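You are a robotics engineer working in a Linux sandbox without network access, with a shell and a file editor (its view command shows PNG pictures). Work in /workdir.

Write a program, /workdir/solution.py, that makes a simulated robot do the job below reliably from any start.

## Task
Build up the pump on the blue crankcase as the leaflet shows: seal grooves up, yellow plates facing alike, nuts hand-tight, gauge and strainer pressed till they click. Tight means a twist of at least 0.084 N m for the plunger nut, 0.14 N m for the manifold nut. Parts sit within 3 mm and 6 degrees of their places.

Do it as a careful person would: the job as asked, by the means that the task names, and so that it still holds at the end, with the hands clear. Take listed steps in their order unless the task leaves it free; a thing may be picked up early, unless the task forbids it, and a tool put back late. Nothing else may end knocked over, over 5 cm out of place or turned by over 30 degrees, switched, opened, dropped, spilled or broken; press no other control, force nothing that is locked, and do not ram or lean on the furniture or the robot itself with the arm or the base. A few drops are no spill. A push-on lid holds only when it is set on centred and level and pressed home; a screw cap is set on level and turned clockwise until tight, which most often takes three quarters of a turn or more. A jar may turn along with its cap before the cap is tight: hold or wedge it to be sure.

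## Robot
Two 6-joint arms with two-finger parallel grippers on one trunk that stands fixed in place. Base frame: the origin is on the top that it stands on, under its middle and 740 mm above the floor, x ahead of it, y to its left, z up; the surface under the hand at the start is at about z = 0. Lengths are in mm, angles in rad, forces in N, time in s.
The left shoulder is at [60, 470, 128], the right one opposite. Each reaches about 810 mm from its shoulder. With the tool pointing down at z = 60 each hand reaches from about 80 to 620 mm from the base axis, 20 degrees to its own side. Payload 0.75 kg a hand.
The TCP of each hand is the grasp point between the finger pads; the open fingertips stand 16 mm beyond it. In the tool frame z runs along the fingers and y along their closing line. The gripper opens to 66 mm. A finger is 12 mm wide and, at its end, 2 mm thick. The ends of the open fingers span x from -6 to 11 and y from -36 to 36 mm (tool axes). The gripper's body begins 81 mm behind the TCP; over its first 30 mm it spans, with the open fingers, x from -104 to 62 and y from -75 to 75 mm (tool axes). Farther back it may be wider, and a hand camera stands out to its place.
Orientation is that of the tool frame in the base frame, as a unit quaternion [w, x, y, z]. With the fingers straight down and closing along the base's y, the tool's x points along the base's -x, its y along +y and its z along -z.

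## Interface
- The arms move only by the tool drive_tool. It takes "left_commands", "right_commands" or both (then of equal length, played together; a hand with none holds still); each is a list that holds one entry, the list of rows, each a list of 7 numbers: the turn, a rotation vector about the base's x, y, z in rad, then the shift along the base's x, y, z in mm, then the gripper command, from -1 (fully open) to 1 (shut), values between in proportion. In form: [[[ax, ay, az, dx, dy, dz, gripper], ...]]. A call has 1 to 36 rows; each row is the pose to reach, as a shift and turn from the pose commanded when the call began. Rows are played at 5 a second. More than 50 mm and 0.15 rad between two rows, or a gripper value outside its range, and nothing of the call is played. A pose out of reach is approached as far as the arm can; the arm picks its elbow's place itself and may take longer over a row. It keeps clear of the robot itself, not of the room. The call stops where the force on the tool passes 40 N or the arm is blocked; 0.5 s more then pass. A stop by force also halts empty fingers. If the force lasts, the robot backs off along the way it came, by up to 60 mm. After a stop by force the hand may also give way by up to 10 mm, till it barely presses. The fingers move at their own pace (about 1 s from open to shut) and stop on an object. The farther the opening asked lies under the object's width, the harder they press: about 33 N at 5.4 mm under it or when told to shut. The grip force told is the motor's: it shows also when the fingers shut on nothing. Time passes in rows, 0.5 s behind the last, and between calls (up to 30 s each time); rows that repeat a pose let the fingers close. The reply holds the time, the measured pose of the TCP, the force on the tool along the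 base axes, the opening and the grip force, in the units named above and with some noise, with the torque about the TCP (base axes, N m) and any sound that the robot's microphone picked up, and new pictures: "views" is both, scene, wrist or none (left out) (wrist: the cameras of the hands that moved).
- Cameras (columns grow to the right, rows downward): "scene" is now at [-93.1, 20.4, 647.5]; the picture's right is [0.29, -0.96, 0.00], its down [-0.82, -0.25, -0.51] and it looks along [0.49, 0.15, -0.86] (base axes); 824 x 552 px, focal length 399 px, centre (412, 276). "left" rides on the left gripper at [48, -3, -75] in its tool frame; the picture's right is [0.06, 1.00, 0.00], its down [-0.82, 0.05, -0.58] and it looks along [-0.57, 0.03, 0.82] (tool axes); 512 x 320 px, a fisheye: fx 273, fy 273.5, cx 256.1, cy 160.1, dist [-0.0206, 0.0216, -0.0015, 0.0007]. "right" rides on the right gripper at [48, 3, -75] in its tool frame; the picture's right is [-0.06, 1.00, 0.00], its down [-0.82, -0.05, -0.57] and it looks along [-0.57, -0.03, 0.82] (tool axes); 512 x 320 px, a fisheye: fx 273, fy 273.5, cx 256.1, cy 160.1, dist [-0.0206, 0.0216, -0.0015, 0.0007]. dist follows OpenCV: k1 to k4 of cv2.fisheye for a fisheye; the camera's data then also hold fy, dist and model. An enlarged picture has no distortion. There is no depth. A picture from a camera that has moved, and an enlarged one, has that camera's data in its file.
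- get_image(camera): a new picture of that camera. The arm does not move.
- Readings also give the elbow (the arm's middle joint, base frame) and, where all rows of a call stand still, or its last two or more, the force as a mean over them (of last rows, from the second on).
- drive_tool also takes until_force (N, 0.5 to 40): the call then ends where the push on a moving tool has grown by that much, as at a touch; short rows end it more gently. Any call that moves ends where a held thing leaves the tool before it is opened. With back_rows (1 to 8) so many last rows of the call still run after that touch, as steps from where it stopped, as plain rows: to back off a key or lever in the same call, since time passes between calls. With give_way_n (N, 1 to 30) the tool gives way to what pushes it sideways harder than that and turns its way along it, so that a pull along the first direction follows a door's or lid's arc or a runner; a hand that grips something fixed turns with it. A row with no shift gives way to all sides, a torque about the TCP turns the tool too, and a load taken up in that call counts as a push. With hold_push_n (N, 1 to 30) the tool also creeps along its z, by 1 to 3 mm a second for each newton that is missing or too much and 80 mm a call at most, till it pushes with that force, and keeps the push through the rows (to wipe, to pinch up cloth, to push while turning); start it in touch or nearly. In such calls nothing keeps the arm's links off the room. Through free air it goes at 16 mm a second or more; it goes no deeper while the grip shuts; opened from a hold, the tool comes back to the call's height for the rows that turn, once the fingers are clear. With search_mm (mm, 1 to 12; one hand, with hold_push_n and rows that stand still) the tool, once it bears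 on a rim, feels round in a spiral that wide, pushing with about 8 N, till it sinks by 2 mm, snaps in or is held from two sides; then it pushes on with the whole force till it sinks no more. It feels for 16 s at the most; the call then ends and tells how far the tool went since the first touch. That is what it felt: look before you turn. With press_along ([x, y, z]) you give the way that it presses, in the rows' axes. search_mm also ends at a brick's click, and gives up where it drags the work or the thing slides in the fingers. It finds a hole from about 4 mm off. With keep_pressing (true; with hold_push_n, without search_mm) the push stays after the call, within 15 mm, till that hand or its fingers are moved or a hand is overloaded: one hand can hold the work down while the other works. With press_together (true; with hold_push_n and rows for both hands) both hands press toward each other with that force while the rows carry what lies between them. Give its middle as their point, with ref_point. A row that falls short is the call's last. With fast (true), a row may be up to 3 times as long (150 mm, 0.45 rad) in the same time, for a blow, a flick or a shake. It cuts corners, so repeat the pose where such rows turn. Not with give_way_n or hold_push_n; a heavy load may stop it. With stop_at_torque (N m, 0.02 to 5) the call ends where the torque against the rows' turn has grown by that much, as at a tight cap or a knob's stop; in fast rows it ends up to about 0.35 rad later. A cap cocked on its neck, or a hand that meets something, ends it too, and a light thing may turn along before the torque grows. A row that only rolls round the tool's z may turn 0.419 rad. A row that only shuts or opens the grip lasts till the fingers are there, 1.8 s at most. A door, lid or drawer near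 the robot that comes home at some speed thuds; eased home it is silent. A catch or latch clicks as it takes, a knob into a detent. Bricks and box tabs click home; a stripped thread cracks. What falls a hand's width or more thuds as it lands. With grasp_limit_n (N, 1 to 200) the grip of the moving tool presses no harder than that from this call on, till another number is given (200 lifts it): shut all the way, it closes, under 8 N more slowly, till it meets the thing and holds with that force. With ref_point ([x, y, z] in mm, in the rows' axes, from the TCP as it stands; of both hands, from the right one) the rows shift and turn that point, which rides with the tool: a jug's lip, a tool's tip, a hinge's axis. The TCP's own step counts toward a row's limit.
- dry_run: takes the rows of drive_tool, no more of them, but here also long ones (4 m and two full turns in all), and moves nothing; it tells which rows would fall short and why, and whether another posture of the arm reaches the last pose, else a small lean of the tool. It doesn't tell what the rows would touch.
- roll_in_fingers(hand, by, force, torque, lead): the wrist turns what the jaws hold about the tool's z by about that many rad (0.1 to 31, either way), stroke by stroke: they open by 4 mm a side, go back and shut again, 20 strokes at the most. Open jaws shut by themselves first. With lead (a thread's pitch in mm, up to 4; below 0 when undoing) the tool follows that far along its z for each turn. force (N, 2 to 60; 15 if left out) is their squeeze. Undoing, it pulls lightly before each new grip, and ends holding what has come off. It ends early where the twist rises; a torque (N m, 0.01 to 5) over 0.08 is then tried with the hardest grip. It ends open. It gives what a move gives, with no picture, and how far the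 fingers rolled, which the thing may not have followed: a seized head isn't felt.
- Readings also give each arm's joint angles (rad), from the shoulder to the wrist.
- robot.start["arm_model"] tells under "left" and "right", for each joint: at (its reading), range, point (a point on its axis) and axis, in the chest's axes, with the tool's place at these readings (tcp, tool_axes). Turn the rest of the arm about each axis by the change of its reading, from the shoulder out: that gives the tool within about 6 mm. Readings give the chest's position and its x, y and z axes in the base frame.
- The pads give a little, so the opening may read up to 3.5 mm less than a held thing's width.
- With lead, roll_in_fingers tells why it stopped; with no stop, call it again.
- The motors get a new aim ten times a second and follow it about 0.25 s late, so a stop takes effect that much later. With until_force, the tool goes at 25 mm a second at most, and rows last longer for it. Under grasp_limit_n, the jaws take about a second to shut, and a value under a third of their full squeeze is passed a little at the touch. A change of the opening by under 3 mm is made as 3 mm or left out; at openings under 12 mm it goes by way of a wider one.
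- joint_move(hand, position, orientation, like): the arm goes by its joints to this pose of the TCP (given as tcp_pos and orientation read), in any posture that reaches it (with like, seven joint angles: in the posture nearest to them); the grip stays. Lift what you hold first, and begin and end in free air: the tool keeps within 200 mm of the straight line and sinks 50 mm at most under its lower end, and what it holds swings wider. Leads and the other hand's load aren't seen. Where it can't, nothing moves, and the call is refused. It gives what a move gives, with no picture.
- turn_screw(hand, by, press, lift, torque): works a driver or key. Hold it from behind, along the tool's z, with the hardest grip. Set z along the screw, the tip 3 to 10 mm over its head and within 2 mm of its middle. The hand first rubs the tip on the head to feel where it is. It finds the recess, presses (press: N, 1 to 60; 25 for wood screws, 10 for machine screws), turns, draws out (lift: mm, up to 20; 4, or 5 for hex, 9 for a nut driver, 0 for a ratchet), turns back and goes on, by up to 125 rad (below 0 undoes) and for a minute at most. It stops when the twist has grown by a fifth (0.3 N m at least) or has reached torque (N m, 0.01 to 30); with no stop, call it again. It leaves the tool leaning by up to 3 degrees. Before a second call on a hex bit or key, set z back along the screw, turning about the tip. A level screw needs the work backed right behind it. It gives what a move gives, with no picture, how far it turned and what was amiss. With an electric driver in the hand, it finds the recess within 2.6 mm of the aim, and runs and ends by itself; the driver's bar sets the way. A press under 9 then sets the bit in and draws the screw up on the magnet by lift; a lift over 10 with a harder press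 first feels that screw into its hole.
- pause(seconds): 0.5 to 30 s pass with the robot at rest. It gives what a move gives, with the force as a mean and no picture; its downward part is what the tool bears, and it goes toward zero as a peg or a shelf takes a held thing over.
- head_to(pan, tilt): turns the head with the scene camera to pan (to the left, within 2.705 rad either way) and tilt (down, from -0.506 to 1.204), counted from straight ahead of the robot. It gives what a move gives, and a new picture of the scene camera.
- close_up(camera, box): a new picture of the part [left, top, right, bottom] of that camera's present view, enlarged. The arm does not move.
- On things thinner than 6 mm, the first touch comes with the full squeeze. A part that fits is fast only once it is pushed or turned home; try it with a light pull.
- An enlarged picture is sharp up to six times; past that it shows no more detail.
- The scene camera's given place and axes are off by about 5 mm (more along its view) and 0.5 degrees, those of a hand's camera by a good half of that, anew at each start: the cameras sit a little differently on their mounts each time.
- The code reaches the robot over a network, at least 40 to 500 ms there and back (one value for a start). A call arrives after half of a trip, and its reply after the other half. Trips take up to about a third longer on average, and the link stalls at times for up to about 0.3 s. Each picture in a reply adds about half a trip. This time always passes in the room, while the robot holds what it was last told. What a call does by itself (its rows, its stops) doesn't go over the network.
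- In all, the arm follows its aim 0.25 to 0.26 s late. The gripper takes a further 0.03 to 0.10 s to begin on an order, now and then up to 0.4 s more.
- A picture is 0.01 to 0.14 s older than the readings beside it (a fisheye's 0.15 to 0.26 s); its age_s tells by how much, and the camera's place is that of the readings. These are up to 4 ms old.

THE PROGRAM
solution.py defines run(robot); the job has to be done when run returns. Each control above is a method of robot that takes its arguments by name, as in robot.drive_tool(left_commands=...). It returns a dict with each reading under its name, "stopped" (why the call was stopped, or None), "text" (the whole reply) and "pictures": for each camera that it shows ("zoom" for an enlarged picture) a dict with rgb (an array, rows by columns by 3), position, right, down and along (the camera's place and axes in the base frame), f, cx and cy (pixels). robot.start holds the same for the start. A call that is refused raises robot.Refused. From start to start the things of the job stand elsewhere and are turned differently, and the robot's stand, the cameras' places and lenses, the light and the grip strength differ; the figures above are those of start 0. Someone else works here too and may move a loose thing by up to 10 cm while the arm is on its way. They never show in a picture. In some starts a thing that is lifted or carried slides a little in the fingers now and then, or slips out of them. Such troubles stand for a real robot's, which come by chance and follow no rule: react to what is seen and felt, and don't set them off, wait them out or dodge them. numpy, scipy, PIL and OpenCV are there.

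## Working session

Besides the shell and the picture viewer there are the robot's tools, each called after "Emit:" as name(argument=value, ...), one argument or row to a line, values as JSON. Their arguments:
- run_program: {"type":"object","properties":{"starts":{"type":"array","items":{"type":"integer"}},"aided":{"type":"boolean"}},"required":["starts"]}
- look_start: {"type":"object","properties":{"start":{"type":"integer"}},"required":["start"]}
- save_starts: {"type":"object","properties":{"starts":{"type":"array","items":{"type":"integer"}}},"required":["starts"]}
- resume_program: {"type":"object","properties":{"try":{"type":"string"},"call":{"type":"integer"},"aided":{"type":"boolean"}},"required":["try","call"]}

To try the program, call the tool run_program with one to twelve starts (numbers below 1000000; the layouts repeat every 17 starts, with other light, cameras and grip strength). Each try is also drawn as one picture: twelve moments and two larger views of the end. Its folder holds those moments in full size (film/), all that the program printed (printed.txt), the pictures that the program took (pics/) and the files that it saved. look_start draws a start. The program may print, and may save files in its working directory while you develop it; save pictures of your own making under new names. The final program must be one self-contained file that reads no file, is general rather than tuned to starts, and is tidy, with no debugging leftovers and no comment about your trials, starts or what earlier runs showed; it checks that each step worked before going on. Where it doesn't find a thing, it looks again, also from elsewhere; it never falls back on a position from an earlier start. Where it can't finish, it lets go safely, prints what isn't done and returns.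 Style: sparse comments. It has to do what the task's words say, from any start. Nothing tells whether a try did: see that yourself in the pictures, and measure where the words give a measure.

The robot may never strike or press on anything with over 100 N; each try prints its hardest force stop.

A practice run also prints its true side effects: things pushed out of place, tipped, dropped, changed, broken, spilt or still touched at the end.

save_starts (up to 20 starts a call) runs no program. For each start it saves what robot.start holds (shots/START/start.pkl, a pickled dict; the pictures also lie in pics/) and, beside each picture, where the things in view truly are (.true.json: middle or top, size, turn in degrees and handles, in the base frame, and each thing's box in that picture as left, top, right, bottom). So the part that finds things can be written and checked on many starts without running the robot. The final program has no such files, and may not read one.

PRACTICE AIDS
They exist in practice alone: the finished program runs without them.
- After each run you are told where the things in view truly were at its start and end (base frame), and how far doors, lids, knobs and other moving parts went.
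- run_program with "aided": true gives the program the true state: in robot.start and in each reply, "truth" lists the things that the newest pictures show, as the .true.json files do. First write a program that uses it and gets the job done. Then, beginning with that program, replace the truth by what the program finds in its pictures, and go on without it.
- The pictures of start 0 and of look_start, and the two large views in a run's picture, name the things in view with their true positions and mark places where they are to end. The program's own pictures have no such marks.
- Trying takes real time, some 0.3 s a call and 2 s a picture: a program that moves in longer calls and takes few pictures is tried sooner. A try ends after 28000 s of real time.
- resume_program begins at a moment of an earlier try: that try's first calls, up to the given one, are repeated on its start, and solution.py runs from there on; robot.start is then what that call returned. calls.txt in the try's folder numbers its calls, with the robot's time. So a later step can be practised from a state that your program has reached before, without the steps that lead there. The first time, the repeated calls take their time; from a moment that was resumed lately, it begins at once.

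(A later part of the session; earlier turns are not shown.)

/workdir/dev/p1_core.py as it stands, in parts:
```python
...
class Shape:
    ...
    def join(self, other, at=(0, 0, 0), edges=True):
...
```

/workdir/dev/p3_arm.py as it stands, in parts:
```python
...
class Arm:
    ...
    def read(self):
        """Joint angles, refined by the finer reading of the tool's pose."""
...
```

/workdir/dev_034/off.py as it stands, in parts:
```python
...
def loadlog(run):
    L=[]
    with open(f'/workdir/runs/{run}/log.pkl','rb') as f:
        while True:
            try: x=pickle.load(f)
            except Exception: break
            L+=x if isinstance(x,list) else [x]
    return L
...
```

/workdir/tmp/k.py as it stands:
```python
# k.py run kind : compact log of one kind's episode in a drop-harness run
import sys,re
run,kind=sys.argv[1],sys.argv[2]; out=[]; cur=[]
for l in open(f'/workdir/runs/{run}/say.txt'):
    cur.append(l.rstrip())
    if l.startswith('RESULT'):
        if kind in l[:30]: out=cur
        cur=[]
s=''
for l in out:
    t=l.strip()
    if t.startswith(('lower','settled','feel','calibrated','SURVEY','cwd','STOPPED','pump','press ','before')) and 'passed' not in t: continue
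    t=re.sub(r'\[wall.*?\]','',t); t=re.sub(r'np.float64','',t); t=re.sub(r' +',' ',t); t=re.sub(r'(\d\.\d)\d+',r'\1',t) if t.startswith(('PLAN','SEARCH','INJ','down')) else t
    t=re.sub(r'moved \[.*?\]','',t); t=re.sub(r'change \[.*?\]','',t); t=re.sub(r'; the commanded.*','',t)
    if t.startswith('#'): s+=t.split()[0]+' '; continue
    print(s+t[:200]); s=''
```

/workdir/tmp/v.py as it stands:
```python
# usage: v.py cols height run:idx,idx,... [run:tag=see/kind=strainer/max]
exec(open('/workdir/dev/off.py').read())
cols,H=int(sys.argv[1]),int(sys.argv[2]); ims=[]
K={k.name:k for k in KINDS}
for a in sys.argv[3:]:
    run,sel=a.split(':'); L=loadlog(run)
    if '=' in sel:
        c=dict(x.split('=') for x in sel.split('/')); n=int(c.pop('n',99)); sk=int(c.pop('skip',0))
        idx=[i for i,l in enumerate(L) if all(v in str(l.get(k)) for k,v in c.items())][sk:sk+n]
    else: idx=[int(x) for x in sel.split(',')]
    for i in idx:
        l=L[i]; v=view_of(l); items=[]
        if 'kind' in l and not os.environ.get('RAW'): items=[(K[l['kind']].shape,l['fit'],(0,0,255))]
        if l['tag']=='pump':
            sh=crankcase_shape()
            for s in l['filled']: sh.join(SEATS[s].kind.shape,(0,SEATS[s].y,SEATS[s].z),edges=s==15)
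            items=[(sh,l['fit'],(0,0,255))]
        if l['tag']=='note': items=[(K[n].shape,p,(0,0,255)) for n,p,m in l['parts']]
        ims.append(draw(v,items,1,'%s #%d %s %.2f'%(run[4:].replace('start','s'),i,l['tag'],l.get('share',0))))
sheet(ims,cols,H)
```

```bash
cd /workdir; python tmp/k.py 035_start40 cera; echo; python tmp/k.py 035_start41 oil; echo; python tmp/k.py 035_start45 housing; echo; python tmp/k.py 035_start38 "plunger nut";  echo; python tmp/k.py 035_start38 housing; echo; python tmp/k.py 035_start43 gauge;  python tmp/k.py 035_start43 cera
```

```text
PLAN ceramic plunger [407.8 20.8 15. ] -> 0.0 left lean 0.4 merit 12.6 bold 0 t 316.7 
PLAN ceramic plunger [407.8 20.8 15. ] -> 0.0 left lean 0.4 merit 12.6 bold 0 t 316.7 
#39 see ceramic plunger [407.21 22.16 0.09]  0.785
#40 see ceramic plunger [406.99 22. 0.18]  0.773
shut 14.9 20.2 [0.13 0.32 0.21] 350.6
TEXT 138 drive_tool ['heard: thud']
INJECTED drop at [321.9 -31.2 164.2]
TROUBLE the left arm was stopped: the held thing left the tool 358.5 
#42 SEARCH [323.1 -36.9 0. ] [('ceramic plunger', 575.0, 238.0, 1, (0.8)), ('ceramic plunger', 211.0, 243.0, 1, (0.7)), ('ceramic plunger', 364.0, -38.0, 0, (0.7))] lacking 0 369.2
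TROUBLE no ceramic plunger can be gripped 369.2 
TROUBLE no ceramic plunger can be gripped 369.2 
RESULT ceramic plunger FAILED 52 ['the held thing left the tool', 'ramic plunger can be gripped', 'ramic plunger can be gripped']

#9 #10 #11 #12 #13 #14 #15 #16 #17 #18 #19 #20 #21 #22 #23 #24 #25 #30 PLAN oil seal [148.8 195.1 4.4] -> 42.0 left lean 0 merit 17.0 bold 0 t 170.0 
PLAN oil seal [148.8 195.1 4.4] -> 42.0 left lean 0 merit 17.0 bold 0 t 170.0 
#31 see oil seal [134.52 191.88 -0.01]  0.0
TROUBLE the oil seal is not where it was 182.9 
#33 SEARCH [150.8 200.7 0. ] [('oil seal', 200.0, 274.0, 1, (0.9)), ('oil seal', 353.0, 282.0, 1, (0.9)), ('oil seal', 391.0, 170.0, 1, (0.8))] lacking 0 194.2
PLAN oil seal [200.0 273.8 4.5] -> 42.0 left lean 0 merit 17.0 bold 0 t 194.2 
#34 see oil seal [198.13 272.78 -0.36]  0.716
#35 see oil seal [198.15 273.04 -0.54]  0.657
shut 21.7 7.8 [-0.44 -0.34 -0.21] 214.3
INJECTED drop at [272.5 135.7 175.2]
TROUBLE the left arm was stopped: the held thing left the tool 226.1 
#36 seated [-0.24 0.35 2.98] 0.327 28.155
#66 SEARCH [272.0 135.8 0. ] [('oil seal', 391.0, 171.0, 1, (0.9)), ('oil seal', 353.0, 282.0, 1, (0.9))] lacking 1 455.9
PLAN oil seal [391.0 171.1 4.6] -> 42.0 left lean 0 merit 17.0 bold 0 t 455.9 
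#67 see oil seal [390.19 170.95 -0.3 ]  0.806
reversed 0.806 103.194 -> 0.763 55.734
shades [26. 26. 22. 32. 35. 29. 17. 23. 27.]
#68 see oil seal [389.94 170.96 -0.07]  0.745
reversed 0.745 95.411 -> 0.756 55.162
shades [29. 29. 25. 41. 38. 29. 20. 25. 30.]
shut 21.3 8.5 [ 0.29 -0.18 -0.39] 474.2
#69 held [ 3.41 0.18 20.39]  0.575 21.3
#70 peck (0, 0, 0) -1.733 22.0 493.1
home 5.321 22.8 499.9
#71 seated [ 0.06 -0.49 -1.51] 0.776 65.999
after tamp 0.451 17.5
#72 seated [-0.1 -0.34 -1.63] 0.777 66.05
DONE oil seal 42.0 high -1.628 t 523.9 
RESULT oil seal placed 354 ['oil seal is not where it was', 'the held thing left the tool']

#70 held [ 3.34 -0.03 18.06]  0.936 12.2
down [416.8 228.4 -0.0] target [415.9 229.4 -0.0]
PLAN seal housing [242.2 296.8 5.9] -> -42.0 left lean 0 merit 16.0 bold 0 t 528.8 
PLAN seal housing [242.2 296.8 5.9] -> -42.0 left lean 0 merit 16.0 bold 0 t 528.8 
#71 see seal housing [240.78 296.83 0.18]  0.805
#72 see seal housing [240.62 296.84 0.15]  0.877
shut 27.2 16.1 [ 0.72 -0.98 0.57] 558.2
INJECTED drop at [278.5 128.2 185.8]
TROUBLE the left arm was stopped: the held thing left the tool 572.2 
#86 SEARCH [278.1 128.6 0. ] [('seal housing', 438.0, -39.0, 1, (0.9)), ('seal housing', 184.0, 22.0, 1, (0.8)), ('seal housing', 382.0, 30.0, 1, (0.7))] lacking 0 641.5
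PLAN seal housing [381.8 30.1 6.0] -> -42.0 left lean 0.2 merit 13.2 bold 0 t 641.5 
#87 see seal housing [386.36 27.94 -1.2 ]  0.26
reversed 0.26 41.401 -> 0.295 38.109
TROUBLE the seal housing is not where it was 652.6 
#102 SEARCH [381.2 31.3 0. ] [('seal housing', 438.0, -39.0, 1, (0.9)), ('seal housing', 184.0, 22.0, 1, (0.8)), ('seal housing', 381.0, 30.0, 1, (0.6))] lacking 0 761.7
PLAN seal housing [381.4 30.4 6.0] -> -42.0 left lean 0.2 merit 10.4 bold 0 t 761.7 
#103 see seal housing [384.31 33.81 -0.39]  0.209
reversed 0.209 33.292 -> 0.218 28.125
TROUBLE the seal housing is not where it was 775.0 
#118 SEARCH [379.7 31.3 0. ] [('seal housing', 438.0, -39.0, 1, (0.9)), ('seal housing', 184.0, 22.0, 1, (0.8)), ('seal housing', 384.0, 27.0, 1, (0.5))] lacking 0 881.7
PLAN seal housing [384.3 26.6 5.9] -> -42.0 left lean 0.2 merit 9.4 bold 0 t 881.7 
#119 see seal housing [386.6 24.17 0.02]  0.235
reversed 0.235 37.288 -> 0.291 37.009
TROUBLE the seal housing is not where it was 894.1 
#149 SEARCH [381.9 24.7 0. ] [('seal housing', 438.0, -39.0, 1, (0.9)), ('seal housing', 186.0, 22.0, 1, (0.9)), ('seal housing', 383.0, 27.0, 1, (0.6))] lacking 0 1171.9
PLAN seal housing [185.8 21.6 6.0] -> -42.0 left lean 0 merit 16.6 bold 0 t 1171.9 
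#150 see seal housing [184.47 22.84 -0.11]  0.862
reversed 0.862 132.711 -> 0.808 95.288
#151 see seal housing [184.51 23.04 -0.03]  0.903
reversed 0.903 138.995 -> 0.888 104.739
shut 27.2 16.2 [ 0.03 -0.72 -0.26] 1193.1
#152 held [ 2.04 0.02 19.51]  0.953 27.2
#153 peck (0, 0, 0) -1.395 27.2 1212.1
home -0.151 27.2 1220.3
#154 seated [ 0.87 -0.49 0.17] 0.897 116.558
DONE seal housing -42.0 high 0.174 t 1225.4 
RESULT seal housing placed 697 ['the held thing left the tool', ' housing is not where it was', ' housing is not where it was', ' housing is not where it was']

PLAN plunger nut [274.9 209.9 6.3] -> 42.0 left lean 0 merit 14.8 bold 0 t 390.3 
PLAN plunger nut [274.9 209.9 6.3] -> 42.0 left lean 0 merit 14.8 bold 0 t 390.3 
#50 see plunger nut [274.27 209.63 1.65]  0.68
#51 see plunger nut [274.1 209.33 1.23]  0.776
shut 12.2 23.9 [ 0.14 -0.48 -0.17] 412.2
TEXT 186 drive_tool ['heard: thud']
INJECTED drop at [282.2 96.1 186.3]
TROUBLE the left arm was stopped: the held thing left the tool 420.1 
#52 seated [-0.19 0.34 -4.03] 0.298 36.354
#65 SEARCH [282.4 96.2 0. ] [('plunger nut', 265.0, 352.0, 0, (0.8)), ('plunger nut', 109.0, 192.0, 1, (0.8)), ('plunger nut', 326.0, 323.0, 0, (0.7))] lacking 0 502.9
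PLAN plunger nut [265.4 351.5 7.0] -> [168.1 39.5 6.5 ] left lean -1.5 merit 16.3 bold 0 t 502.9 
#66 see plunger nut [262.7 359.43 6.44]  0.51
reversed 0.51 53.564 -> 0.5 51.475
#67 see plunger nut [262.57 359.12 6.43]  0.557
reversed 0.557 58.537 -> 0.595 60.659
shut 12.2 23.9 [-0.81 -0.93 -0.68] 540.1
#68 held [-3.71 0.1 14.81]  0.582 12.2
down [168.5 38.3 6.5 ] target [168.1 39.5 6.5 ]
PLAN plunger nut [325.8 322.6 6.6] -> [135. 0. 0.] left lean -0.6 merit -0.0 bold 0 t 565.7 
#69 see plunger nut [328.48 332.12 6.23]  0.47
reversed 0.47 56.845 -> 0.434 43.833
TROUBLE there is no room to grip the plunger nut 579.4 
PLAN plunger nut [165.3 43.7 6.4] -> [165. 45. 0.] left lean -0.7 merit 2.7 bold 0 t 586.6 
#70 see plunger nut [168.76 38.55 6.41]  0.573
reversed 0.573 69.292 -> 0.64 64.658
#71 see plunger nut [168.66 38.94 6.73]  0.544
reversed 0.544 65.283 -> 0.576 56.455
shut 12.2 24.1 [ 0.5 0.16 -0.34] 621.9
tight route 12.0 47
#72 held [ 0.43 0.06 19.1 ]  0.353 12.2
down [165.9 45.6 0. ] target [165. 45. 0.]
PLAN plunger nut [165.9 45.6 6.3 ] -> 42.0 left lean 0 merit 12.0 bold 0 t 653.4 
#73 see plunger nut [163.95 45.08 -5.17]  0.451
reversed 0.451 54.601 -> 0.508 49.237
#74 see plunger nut [167.03 45.65 -8.41]  0.394
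reversed 0.394 48.098 -> 0.391 39.088
STOPPED 271 drive_tool stopped in row 2 (left hand): the force on the tool passed its limit at 40 N (the readings are from after the stop)
NOT settled 2 [-0.24 1.12 -7.04 9.7 4.47 -1.19]
TROUBLE the fingers do not get round the plunger nut 679.4 
PLAN plunger nut [167.0 45.6 -2.1] -> 42.0 left lean 0 merit 12.0 bold 0 t 682.5 
#75 see plunger nut [165.7 45.94 -6.42]  0.385
reversed 0.385 46.998 -> 0.423 40.991
#76 see plunger nut [166.25 45.82 -7.39]  0.408
reversed 0.408 50.188 -> 0.412 40.416
shut 11.8 24.0 [ 0.69 -0.62 0.23] 704.7
#77 held [ 9.86 -0.28 26.57]  0.279 11.8
RESULT plunger nut brought 321 ['the held thing left the tool', 'room to grip the plunger nut', 'ot get round the plunger nut']

#78 held [ 1.13 0.05 26.84]  0.265 11.8
down [166.2 45.0 -7.3] target [166.2 45.8 -7.3]
PLAN seal housing [160.8 -46.6 5.9] -> 42.0 left lean 0 merit 15.3 bold 0 t 728.6 
PLAN seal housing [160.8 -46.6 5.9] -> 42.0 left lean 0 merit 15.3 bold 0 t 728.6 
#79 see seal housing [162.11 -46.23 -0.49]  0.838
#80 see seal housing [162.24 -46.4 -0.53]  0.891
shut 26.9 18.9 [-0.61 -0.46 0.08] 751.1
TEXT 307 drive_tool ['heard: thud, thud']
INJECTED drop at [246.5 36.9 176.3]
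TROUBLE the left arm was stopped: the held thing left the tool 763.5 
TEXT 311 drive_tool ['left hand out of reach, approached as far as the arm can: row 5 (row 5: joint 5 at its end (1 is at the shoulder); short by 10.0 mm and 0.017 rad)']
#95 SEARCH [245.7 37.4 0. ] [('seal housing', 345.0, -57.0, 1, (0.9)), ('seal housing', 464.0, -19.0, 1, (0.8)), ('seal housing', 156.0, 122.0, 1, (0.7))] lacking 0 891.4
PLAN seal housing [155.8 122.3 6.0] -> 42.0 left lean 0 merit 13.8 bold 0 t 891.4 
#96 see seal housing [153.78 126.72 -0.16]  0.254
reversed 0.254 39.071 -> 0.351 41.053
TROUBLE the seal housing is not where it was 903.3 
#107 SEARCH [155.8 123.3 0. ] [('seal housing', 345.0, -57.0, 1, (0.9)), ('seal housing', 464.0, -19.0, 1, (0.8)), ('seal housing', 255.0, -158.0, 1, (0.6))] lacking 0 958.6
PLAN seal housing [464.3 -19.0 5.9] -> 42.0 left lean 0.4 merit 9.6 bold 0 t 958.6 
#108 see seal housing [464.97 -19.5 -0.2 ]  0.811
reversed 0.811 128.907 -> 0.651 86.58
#109 see seal housing [464.7 -19.12 -0.18]  0.879
reversed 0.879 139.808 -> 0.694 93.02
shut 27.2 18.8 [-1.32 0.39 0.95] 985.0
#110 held [ 7.21 -0.03 18.5 ]  0.981 26.9
#111 peck (0, 0, 0) 0.144 26.9 1005.8
home -0.323 26.9 1013.3
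#112 seated [ 0.81 -0.81 0.06] 0.886 89.512
DONE seal housing 42.0 high 0.064 t 1018.6 
RESULT seal housing placed 290 ['the held thing left the tool', ' housing is not where it was']

PLAN gauge [147.3 228.0 22.6] -> -21 left lean 0.4 merit 11.5 bold 0 t 1406.0 
PLAN gauge [147.3 228.0 22.6] -> -21 left lean 0.4 merit 11.5 bold 0 t 1406.0 
#130 see gauge [143.07 224.86 0.24]  0.903
#131 see gauge [142.83 224.44 -0.33]  0.935
shut 39.4 32.5 [-0.5 -0.97 -0.69] 1432.7
TEXT 788 drive_tool ['heard: thud']
INJECTED drop at [257.0 -40.0 221.7]
TROUBLE the left arm was stopped: the held thing left the tool 1443.1 
#159 SEARCH [258.7 -44.9 0. ] [] lacking 1 1695.8
TROUBLE no gauge was found 1695.8 
RESULT gauge FAILED 290 ['the held thing left the tool', 'no gauge was found']
PLAN ceramic plunger [275.5 205.4 15.0] -> 0.0 left lean 0.4 merit 12.6 bold 0 t 290.2 
PLAN ceramic plunger [275.5 205.4 15.0] -> 0.0 left lean 0.4 merit 12.6 bold 0 t 290.2 
#41 see ceramic plunger [272.26 204.2 0.32]  0.805
#42 see ceramic plunger [271.93 203.97 0.39]  0.775
shut 15.0 18.6 [ 0.23 -0.82 0.14] 315.7
INJECTED drop at [269.1 205.6 116.8]
TROUBLE the left arm was stopped: the held thing left the tool 321.4 
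#44 SEARCH [275.3 205.5 0. ] [('ceramic plunger', 275.0, 206.0, 1, (0.7)), ('ceramic plunger', 154.0, 168.0, 1, (0.6)), ('ceramic plunger', 136.0, -41.0, 1, (0.6))] lacking 0 330.3
PLAN ceramic plunger [274.8 205.9 15.0] -> 0.0 left lean 0.4 merit 12.6 bold 0 t 330.3 
#45 see ceramic plunger [271.18 205.29 0.08]  0.806
reversed 0.806 72.532 -> 0.762 56.413
#46 see ceramic plunger [271.34 204.58 0.19]  0.754
reversed 0.754 68.637 -> 0.776 58.174
shut 15.0 19.5 [-0.41 0.45 -0.03] 350.6
#47 held [10.82 -0. 30.45]  0.724 15.0
#48 peck (0, 0, 0) 5.555 15.0 367.8
#49 held [11.07 0.02 30.19]  0.754 15.0
peck (0, 0, 0) -2.336 15.0 381.4
home 0.682 15.0 407.6
#50 seated [0.15 0.06 0.8 ] 0.694 54.17
DONE ceramic plunger 0.0 high 0.803 t 412.2 
RESULT ceramic plunger placed 122 ['the held thing left the tool']
```

```bash
cd /workdir; python tmp/v.py 6 310 035_start38:66,67,68,69,70,71,72,73,74,77,96 035_start45:87 035_start45:tag=see/kind=nut/n=8 035_start41:36 035_start41:tag=see/kind=manifold\ nut/skip=2/n=3; python tmp/k.py 035_start45 "plunger nut" | cut -c1-150;  python tmp/k.py 035_start41 "manifold nut" | cut -c1-150
```

```text
PLAN plunger nut [ 97.2 299.2 6.3] -> -42.0 left lean 0 merit 14.8 bold 0 t 366.0 
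PLAN plunger nut [ 97.2 299.2 6.3] -> -42.0 left lean 0 merit 14.8 bold 0 t 366.0 
#50 see plunger nut [ 96.44 298.57 -0.62]  0.805
#51 see plunger nut [ 96.35 298.67 -0.2 ]  0.791
shut 12.2 27.1 [-0.96 -0.44 -0.5 ] 380.9
TEXT 182 drive_tool ['heard: thud']
INJECTED drop at [220.1 147.0 143.6]
TROUBLE the left arm was stopped: the held thing left the tool 388.8 
#66 SEARCH [220.1 147.3 0. ] [('plunger nut', 417.0, 230.0, 1, (0.9)), ('plunger nut', 396.0, 177.0, 1, (0.9)), ('plunger nut', 106.0, 254.0, 1, (0.5)
PLAN plunger nut [417.0 229.7 6.3] -> -42.0 left lean 0 merit 14.8 bold 0 t 479.7 
#67 see plunger nut [415.74 230.08 1.26]  0.755
reversed 0.755 92.851 -> 0.615 60.873
#68 see plunger nut [415.91 229.45 -0.02]  0.808
reversed 0.808 96.936 -> 0.688 68.77
shut 12.2 26.8 [ 0.44 0.19 -0.83] 502.4
#69 held [ 3.45 0. 17.58]  0.908 12.2
RESULT plunger nut brought 145 ['the held thing left the tool']
PLAN manifold nut [ 193.8 -237.9 9.6] -> [165. 0. 0.] right lean 0 merit 17.6 bold 0 t 2246.1 
PLAN manifold nut [ 193.8 -237.9 9.6] -> [165. 0. 0.] right lean 0 merit 17.6 bold 0 t 2246.1 
#224 see manifold nut [ 196.79 -239.97 -0.83]  0.684
#225 see manifold nut [ 196.92 -240.47 -1.08]  0.744
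shut 18.2 26.0 [-0.11 1.05 -0.38] 2277.2
INJECTED drop at [177.5 -34.3 42.7 ]
TROUBLE the right arm was stopped: the held thing left the tool 2285.0 
#227 SEARCH [177.1 -34.5 0. ] [('manifold nut', 191.0, -88.0, 1, (0.8)), ('manifold nut', 492.0, -175.0, 1, (0.7))] lacking 0 2297.5
PLAN manifold nut [190.8 -88.3 9.7] -> [165. 0. 0.] right lean 0 merit 17.6 bold 0 t 2297.5 
#228 see manifold nut [193.25 -89.64 -2.07]  0.627
reversed 0.627 73.312 -> 0.574 38.428
#229 see manifold nut [193.24 -89.9 -1.12]  0.743
reversed 0.743 86.173 -> 0.672 49.074
shut 18.2 26.1 [-0.3 -0.02 -0.55] 2323.5
#230 held [ 2.93 -0.14 19.84]  0.612 18.2
down [165.3 0.7 0. ] target [165. 0. 0.]
PLAN manifold nut [165.4 0.7 9.6] -> -76.0 left lean 0 merit 14.5 bold 0 t 2342.1 
#231 see manifold nut [164.72 1.2 0.46]  0.711
reversed 0.711 83.157 -> 0.597 41.199
#232 see manifold nut [164.96 1.3 0.98]  0.747
reversed 0.747 86.621 -> 0.688 46.774
shut 18.2 26.0 [ 0.64 -2.37 -0.72] 2375.1
#233 held [ 3.41 0.01 20.64]  0.736 18.2
RESULT manifold nut brought 141 ['the held thing left the tool']
```

View /workdir/tmp/o.png

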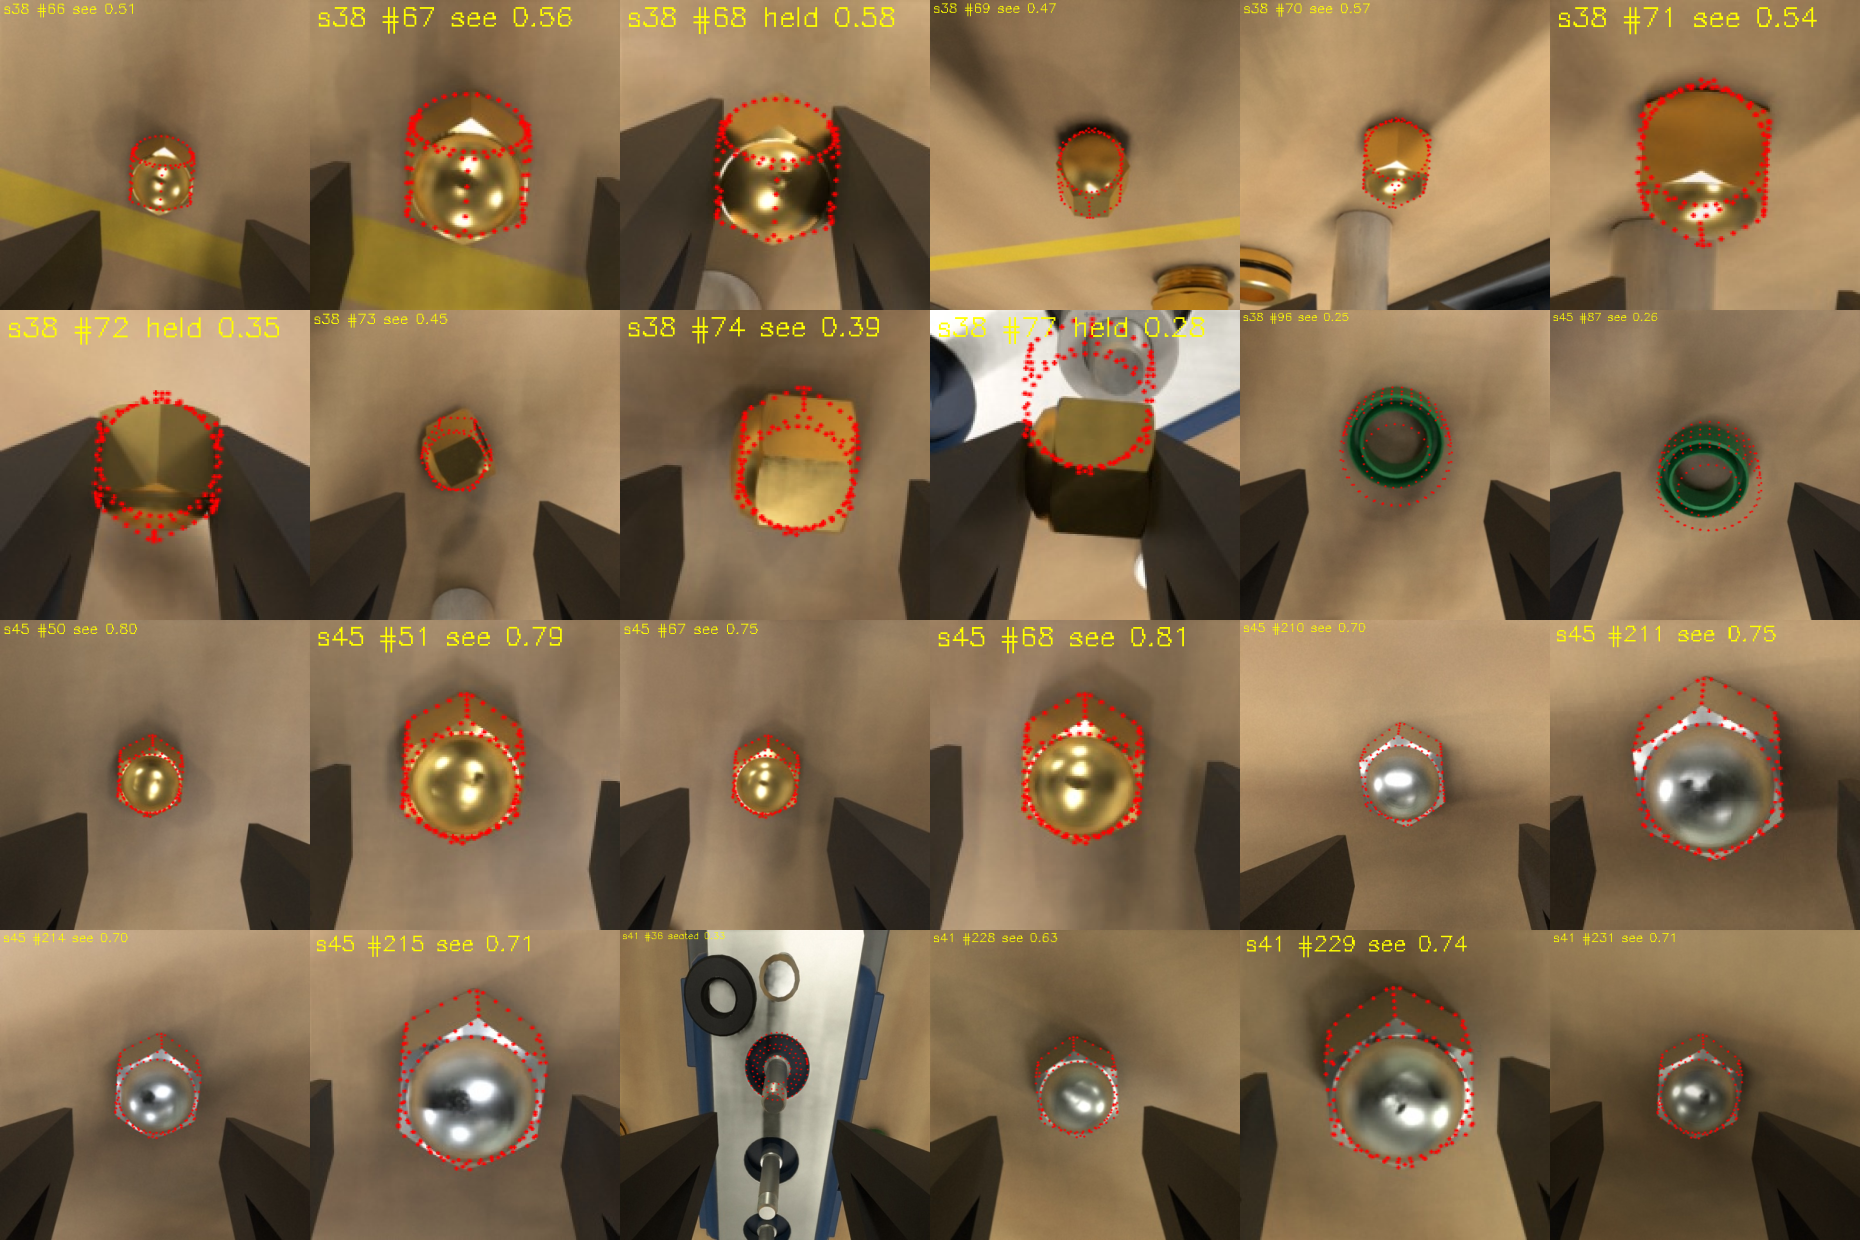

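```bash
cd /workdir; cat > tmp/a.py <<'EOF'
exec(open('/workdir/dev/off.py').read())
L=loadlog('035_start42')
for i in (96,97,112,160,170,179,237):
    t=L[i]['truth']; print(i,L[i]['tag'],L[i]['victim'],type(t), t and (len(t), t if i==179 else [x.get('name') for x in t]))
EOF
python tmp/a.py | cut -c1-1500
```

```text
96 see strainer <class 'list'> (16, ['oil seal', 'ceramic plunger', 'seal housing', 'water seal', 'oil seal', 'ceramic plunger', 'seal housing', 'water seal', 'oil seal', 'ceramic plunger', 'seal housing', 'water seal', 'pump manifold', 'plunger nut', 'plunger nut', 'plunger nut'])
97 seated strainer <class 'list'> (16, ['oil seal', 'ceramic plunger', 'seal housing', 'water seal', 'oil seal', 'ceramic plunger', 'seal housing', 'water seal', 'oil seal', 'ceramic plunger', 'seal housing', 'water seal', 'pump manifold', 'plunger nut', 'plunger nut', 'plunger nut'])
112 see strainer <class 'list'> (16, ['oil seal', 'ceramic plunger', 'seal housing', 'water seal', 'oil seal', 'ceramic plunger', 'seal housing', 'water seal', 'oil seal', 'ceramic plunger', 'seal housing', 'water seal', 'pump manifold', 'plunger nut', 'plunger nut', 'plunger nut'])
160 note gauge <class 'list'> (16, ['oil seal', 'ceramic plunger', 'seal housing', 'water seal', 'oil seal', 'ceramic plunger', 'seal housing', 'water seal', 'oil seal', 'ceramic plunger', 'seal housing', 'water seal', 'pump manifold', 'plunger nut', 'plunger nut', 'plunger nut'])
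170 note gauge <class 'list'> (16, ['oil seal', 'ceramic plunger', 'seal housing', 'water seal', 'oil seal', 'ceramic plunger', 'seal housing', 'water seal', 'oil seal', 'ceramic plunger', 'seal housing', 'water seal', 'pump manifold', 'plunger nut', 'plunger nut', 'plunger nut'])
179 see gauge <class 'list'> (16, [{'name': 'oil seal', 'centre': [486.0, 137.0, 4.0], 'size': [24.0, 24.0, 9.0], 'yaw': -24.0, 'tilt': 0, 'foot_top_z': [0.0, 9.0]}, {'name': 'ceramic plunger', 'centre': [363.0, 224.0, 15.0], 'size': [16.0, 16.0, 30.0], 'yaw': -130.0, 'tilt': 0, 'foot_top_z': [0.0, 30.0]}, {'name': 'seal housing', 'centre': [64.0, -60.0, 6.0], 'size': [28.0, 28.0, 12.0], 'yaw': -177.0, 'tilt': 0, 'foot_top_z': [0.0, 12.0]}, {'name': 'water seal', 'centre': [463.0, -21.0, 5.0], 'size': [24.0, 24.0, 9.0], 'yaw': 13.0, 'tilt': 0, 'foot_top_z': [0.0, 9.0]}, {'name': 'oil seal', 'centre': [275.0, 8.0, 77.0], 'size': [24.0, 24.0, 9.0], 'yaw': -19.0, 'tilt': 0, 'foot_top_z': [73.0, 82.0]}, {'name': 'ceramic plunger', 'centre': [302.0, 270.0, 15.0], 'size': [16.0, 16.0, 30.0], 'yaw': -44.0, 'tilt': 0, 'foot_top_z': [0.0, 30.0]}, {'name': 'seal housing', 'centre': [275.0, 8.0, 88.0], 'size': [28.0, 28.0, 12.0], 'yaw': -58.0, 'tilt': 0, 'foot_top_z': [82.0, 94.0]}, {'name': 'water seal', 'centre': [327.0, -128.0, 5.0], 'size': [24.0, 24.0, 9.0], 'yaw': 77.0, 'tilt': 0, 'foot_top_z': [0.0, 9.0]}, {'name': 'oil seal', 'centre': [226.0, 339.0, 4.0], 'size': [24.0, 24.0, 9.0], 'yaw': -98.0, 'tilt': 0, 'foot_top_z': [0.0, 9.0]}, {'name': 'ceramic plunger', 'centre': [275.0, 8.0, 98.0], 'size': [16.0, 16.0, 30.0], 'yaw': -28.0, 'tilt': 0, 'foot_top_z': [83.0, 113.0]}, {'name': 'seal housing', 'centre': [177.0, 8.0, 6.0], 'size': [28.0, 28.0, 12.0], 'yaw': -166.0, 'tilt': 180
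237 see gauge <class 'list'> (16, ['oil seal', 'ceramic plunger', 'seal housing', 'water seal', 'oil seal', 'ceramic plunger', 'seal housing', 'water seal', 'oil seal', 'ceramic plunger', 'seal housing', 'water seal', 'pump manifold', 'plunger nut', 'plunger nut', 'plunger nut'])
```

```bash
cd /workdir; cat > tmp/a.py <<'EOF'
exec(open('/workdir/dev/off.py').read())
for s in range(34,46):
    L=loadlog('035_start%d'%s); seen={}
    for i,l in enumerate(L):
        for k,t in enumerate(l.get('truth') or []):
            st=(round(t['tilt']/10)*10, 'pump' if t['centre'][2]>70 and abs(t['centre'][0]-275)<30 else 'air' if t['centre'][2]>30 else 'table')
            if st[1]!='air' and (not seen.get(k) or seen[k][-1][1]!=st): seen.setdefault(k,[]).append((i,st)); seen[k][0]=(t['name'],seen[k][0][1])
    print(s,'; '.join(v[0][0].split()[-2 if 'seal' in v[0][0][-4:] else -1]+' '+' '.join('#%d:%d%s'%(i,a,w[0]) for i,(a,w) in v[1:]) for k,v in seen.items() if any(x[1][0] for x in v)))
EOF
python tmp/a.py | cut -c1-600
```

```text
34 water #83:0p #85:30p #87:20p #89:30p #91:20t #92:0t #94:0p #96:20p #155:10p #157:0p; water #149:0p #151:20p #155:10p #157:30p #167:20p #192:10p #194:0p
35 oil #29:180t; housing #69:90t #90:0p
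36 
37 housing #98:180t #102:180p; water #107:180t #116:90t #118:0p
38 plunger #42:90t #46:180p #130:180t #136:100t; housing #81:20t; water #120:0p #122:20p #135:20t #136:70t #200:90t; nut #72:90t #77:90p #79:90t; nut #52:90t
39 water #78:90t #84:0p
40 water #62:180t; housing #41:90t #83:0p #100:90t #105:0p #107:90t #108:0p
41 oil #189:180p; plunger #36:180p #189:0t; water #110:180t #117:90t #119:0p
42 plunger #44:90t #48:0p; housing #62:180t
43 water #71:180t #76:0t #93:0p #95:20p #101:10p #103:10t #104:0t; plunger #47:0p #103:90t; water #80:0p #82:20p #91:0t #106:0p
44 plunger #41:90t #45:180p; housing #58:30p #77:20p #78:0p
45 oil #37:0p #39:10p #40:0p; nut #52:140t
```

```bash
cd /workdir; python tmp/v.py 6 310 035_start38:41,45,46 035_start44:42,43,44 035_start42:46,47 035_start37:97,100,101,102 035_start42:61,77,78 035_start35:85,86,87 035_start37:115,116,117 035_start39:79,80,81 ; for a in 44:cera 42:cera 37:housing 42:housing 35:housing 39:water; do python tmp/k.py 035_start${a%:*} ${a#*:} | grep -E "see|held|rever" | cut -c1-90 | tr '\n' ';' | sed -e 's/\[[^]]*\]//g'; echo; done
```

```text
#39 see ceramic plunger   0.846;#40 see ceramic plunger   0.882;TROUBLE the left arm was stopped: the held thing left the tool 271.5 ;#43 see ceramic plunger   0.608;reversed 0.608 54.734 -> 0.682 51.183;#44 see ceramic plunger   0.593;reversed 0.593 53.384 -> 0.635 46.359;#45 held   0.736 14.9;RESULT ceramic plunger placed 90 ;
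#42 see ceramic plunger   0.765;#43 see ceramic plunger   0.795;TROUBLE the left arm was stopped: the held thing left the tool 313.7 ;#46 see ceramic plunger   0.766;reversed 0.766 69.669 -> 0.709 51.082;#47 see ceramic plunger   0.816;reversed 0.816 74.297 -> 0.713 50.654;#48 held   0.84 15.2;RESULT ceramic plunger placed 95 ;
#95 held   0.858 12.4;#96 see seal housing   0.836;#97 see seal housing   0.887;TROUBLE the left arm was stopped: the held thing left the tool 730.2 ;#100 see seal housing   0.749;reversed 0.749 113.07 -> 0.852 97.132;#101 see seal housing   0.8;reversed 0.8 119.223 -> 0.86 97.135;#102 held   0.814 27.0;RESULT seal housing placed 104 ;
#59 held   0.895 12.2;#60 see seal housing   0.782;#61 see seal housing   0.822;TROUBLE the left arm was stopped: the held thing left the tool 513.7 ;#74 see seal housing   0.926;reversed 0.926 137.093 -> 0.892 100.744;#75 see seal housing   0.898;reversed 0.898 133.813 -> 0.903 101.992;#76 held   0.87 27.1;#78 held   0.934 27.1;RESULT seal housing placed 174 ;
#66 held   0.842 12.4;#67 see seal housing   0.851;#68 see seal housing   0.942;TROUBLE the right arm was stopped: the held thing left the tool 555.5 ;#85 see seal housing   0.743;reversed 0.743 105.45 -> 0.435 70.43;#86 see seal housing   0.696;reversed 0.696 89.111 -> 0.524 79.608;#87 held   0.703 27.1;#88 see seal housing   0.856;reversed 0.856 138.634 -> 0.651 89.789;#89 see seal housing   0.871;reversed 0.871 138.508 -> 0.702 93.331;#90 held   0.927 26.5;#92 held   0.943 26.5;#93 held   0.93 26.5;RESULT seal housing placed 326 ;
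#76 see water seal   0.867;#77 see water seal   0.9;TROUBLE the left arm was stopped: the held thing left the tool 627.6 ;#81 see water seal   0.603;reversed 0.603 88.089 -> 0.621 50.957;#82 see water seal   0.829;reversed 0.829 120.987 -> 0.666 55.929;#83 see water seal   0.816;reversed 0.816 118.255 -> 0.743 60.948;#84 held   0.437 19.4;RESULT water seal placed 153 ['the held thing left the tool', 'eal lies the other way roun;
```

View /workdir/tmp/o.png

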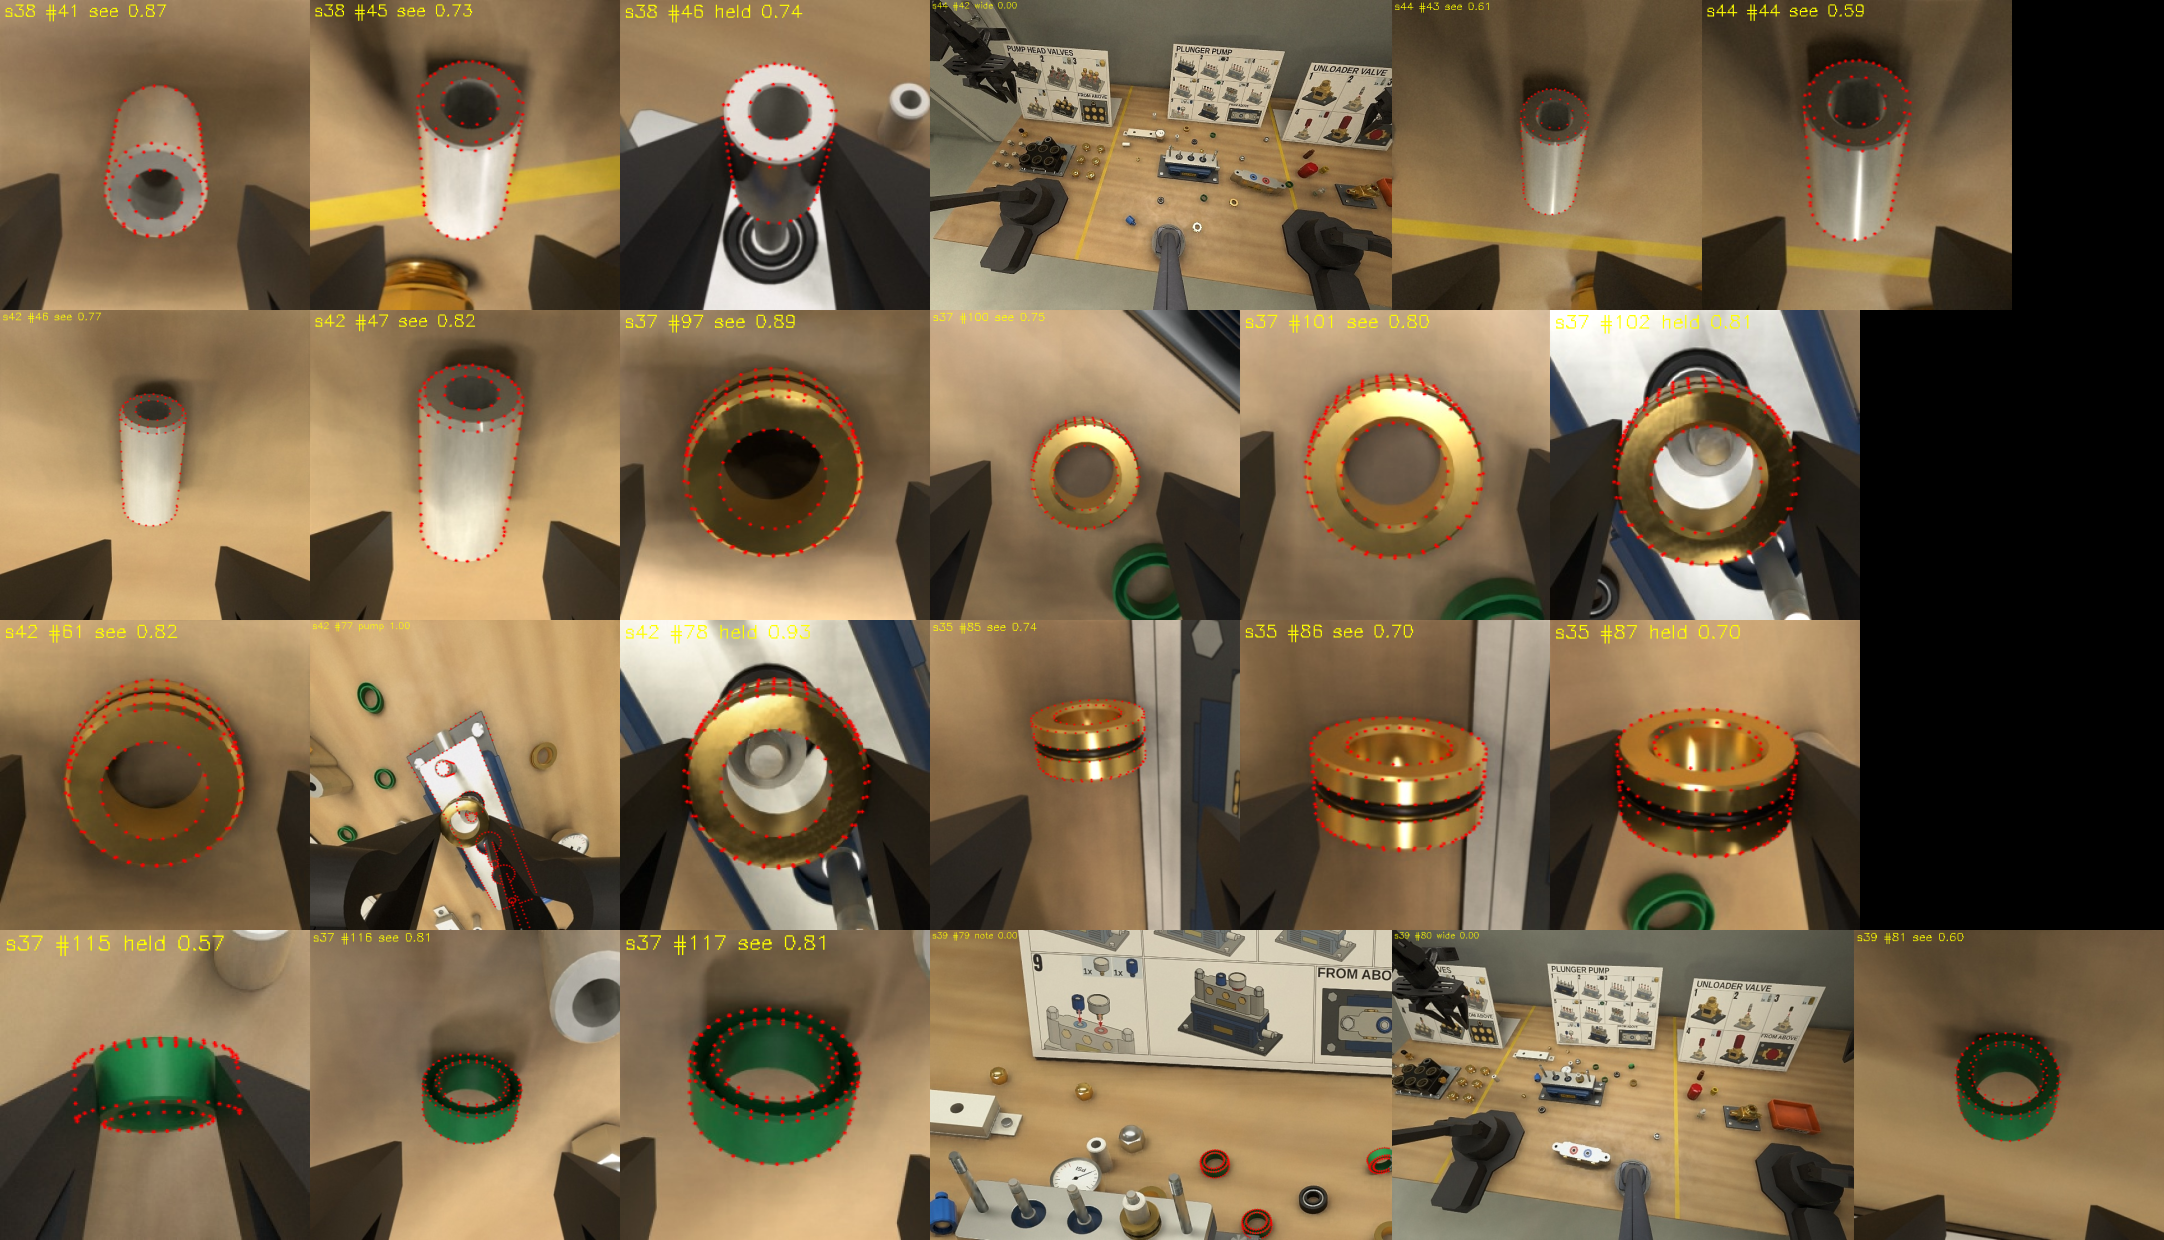

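```bash
cd /workdir; RAW=1 python tmp/v.py 4 480 035_start38:46 035_start44:45 035_start42:48 035_start37:102,186 035_start35:189 035_start42:237 035_start38:74
```

```text
(no output)
```

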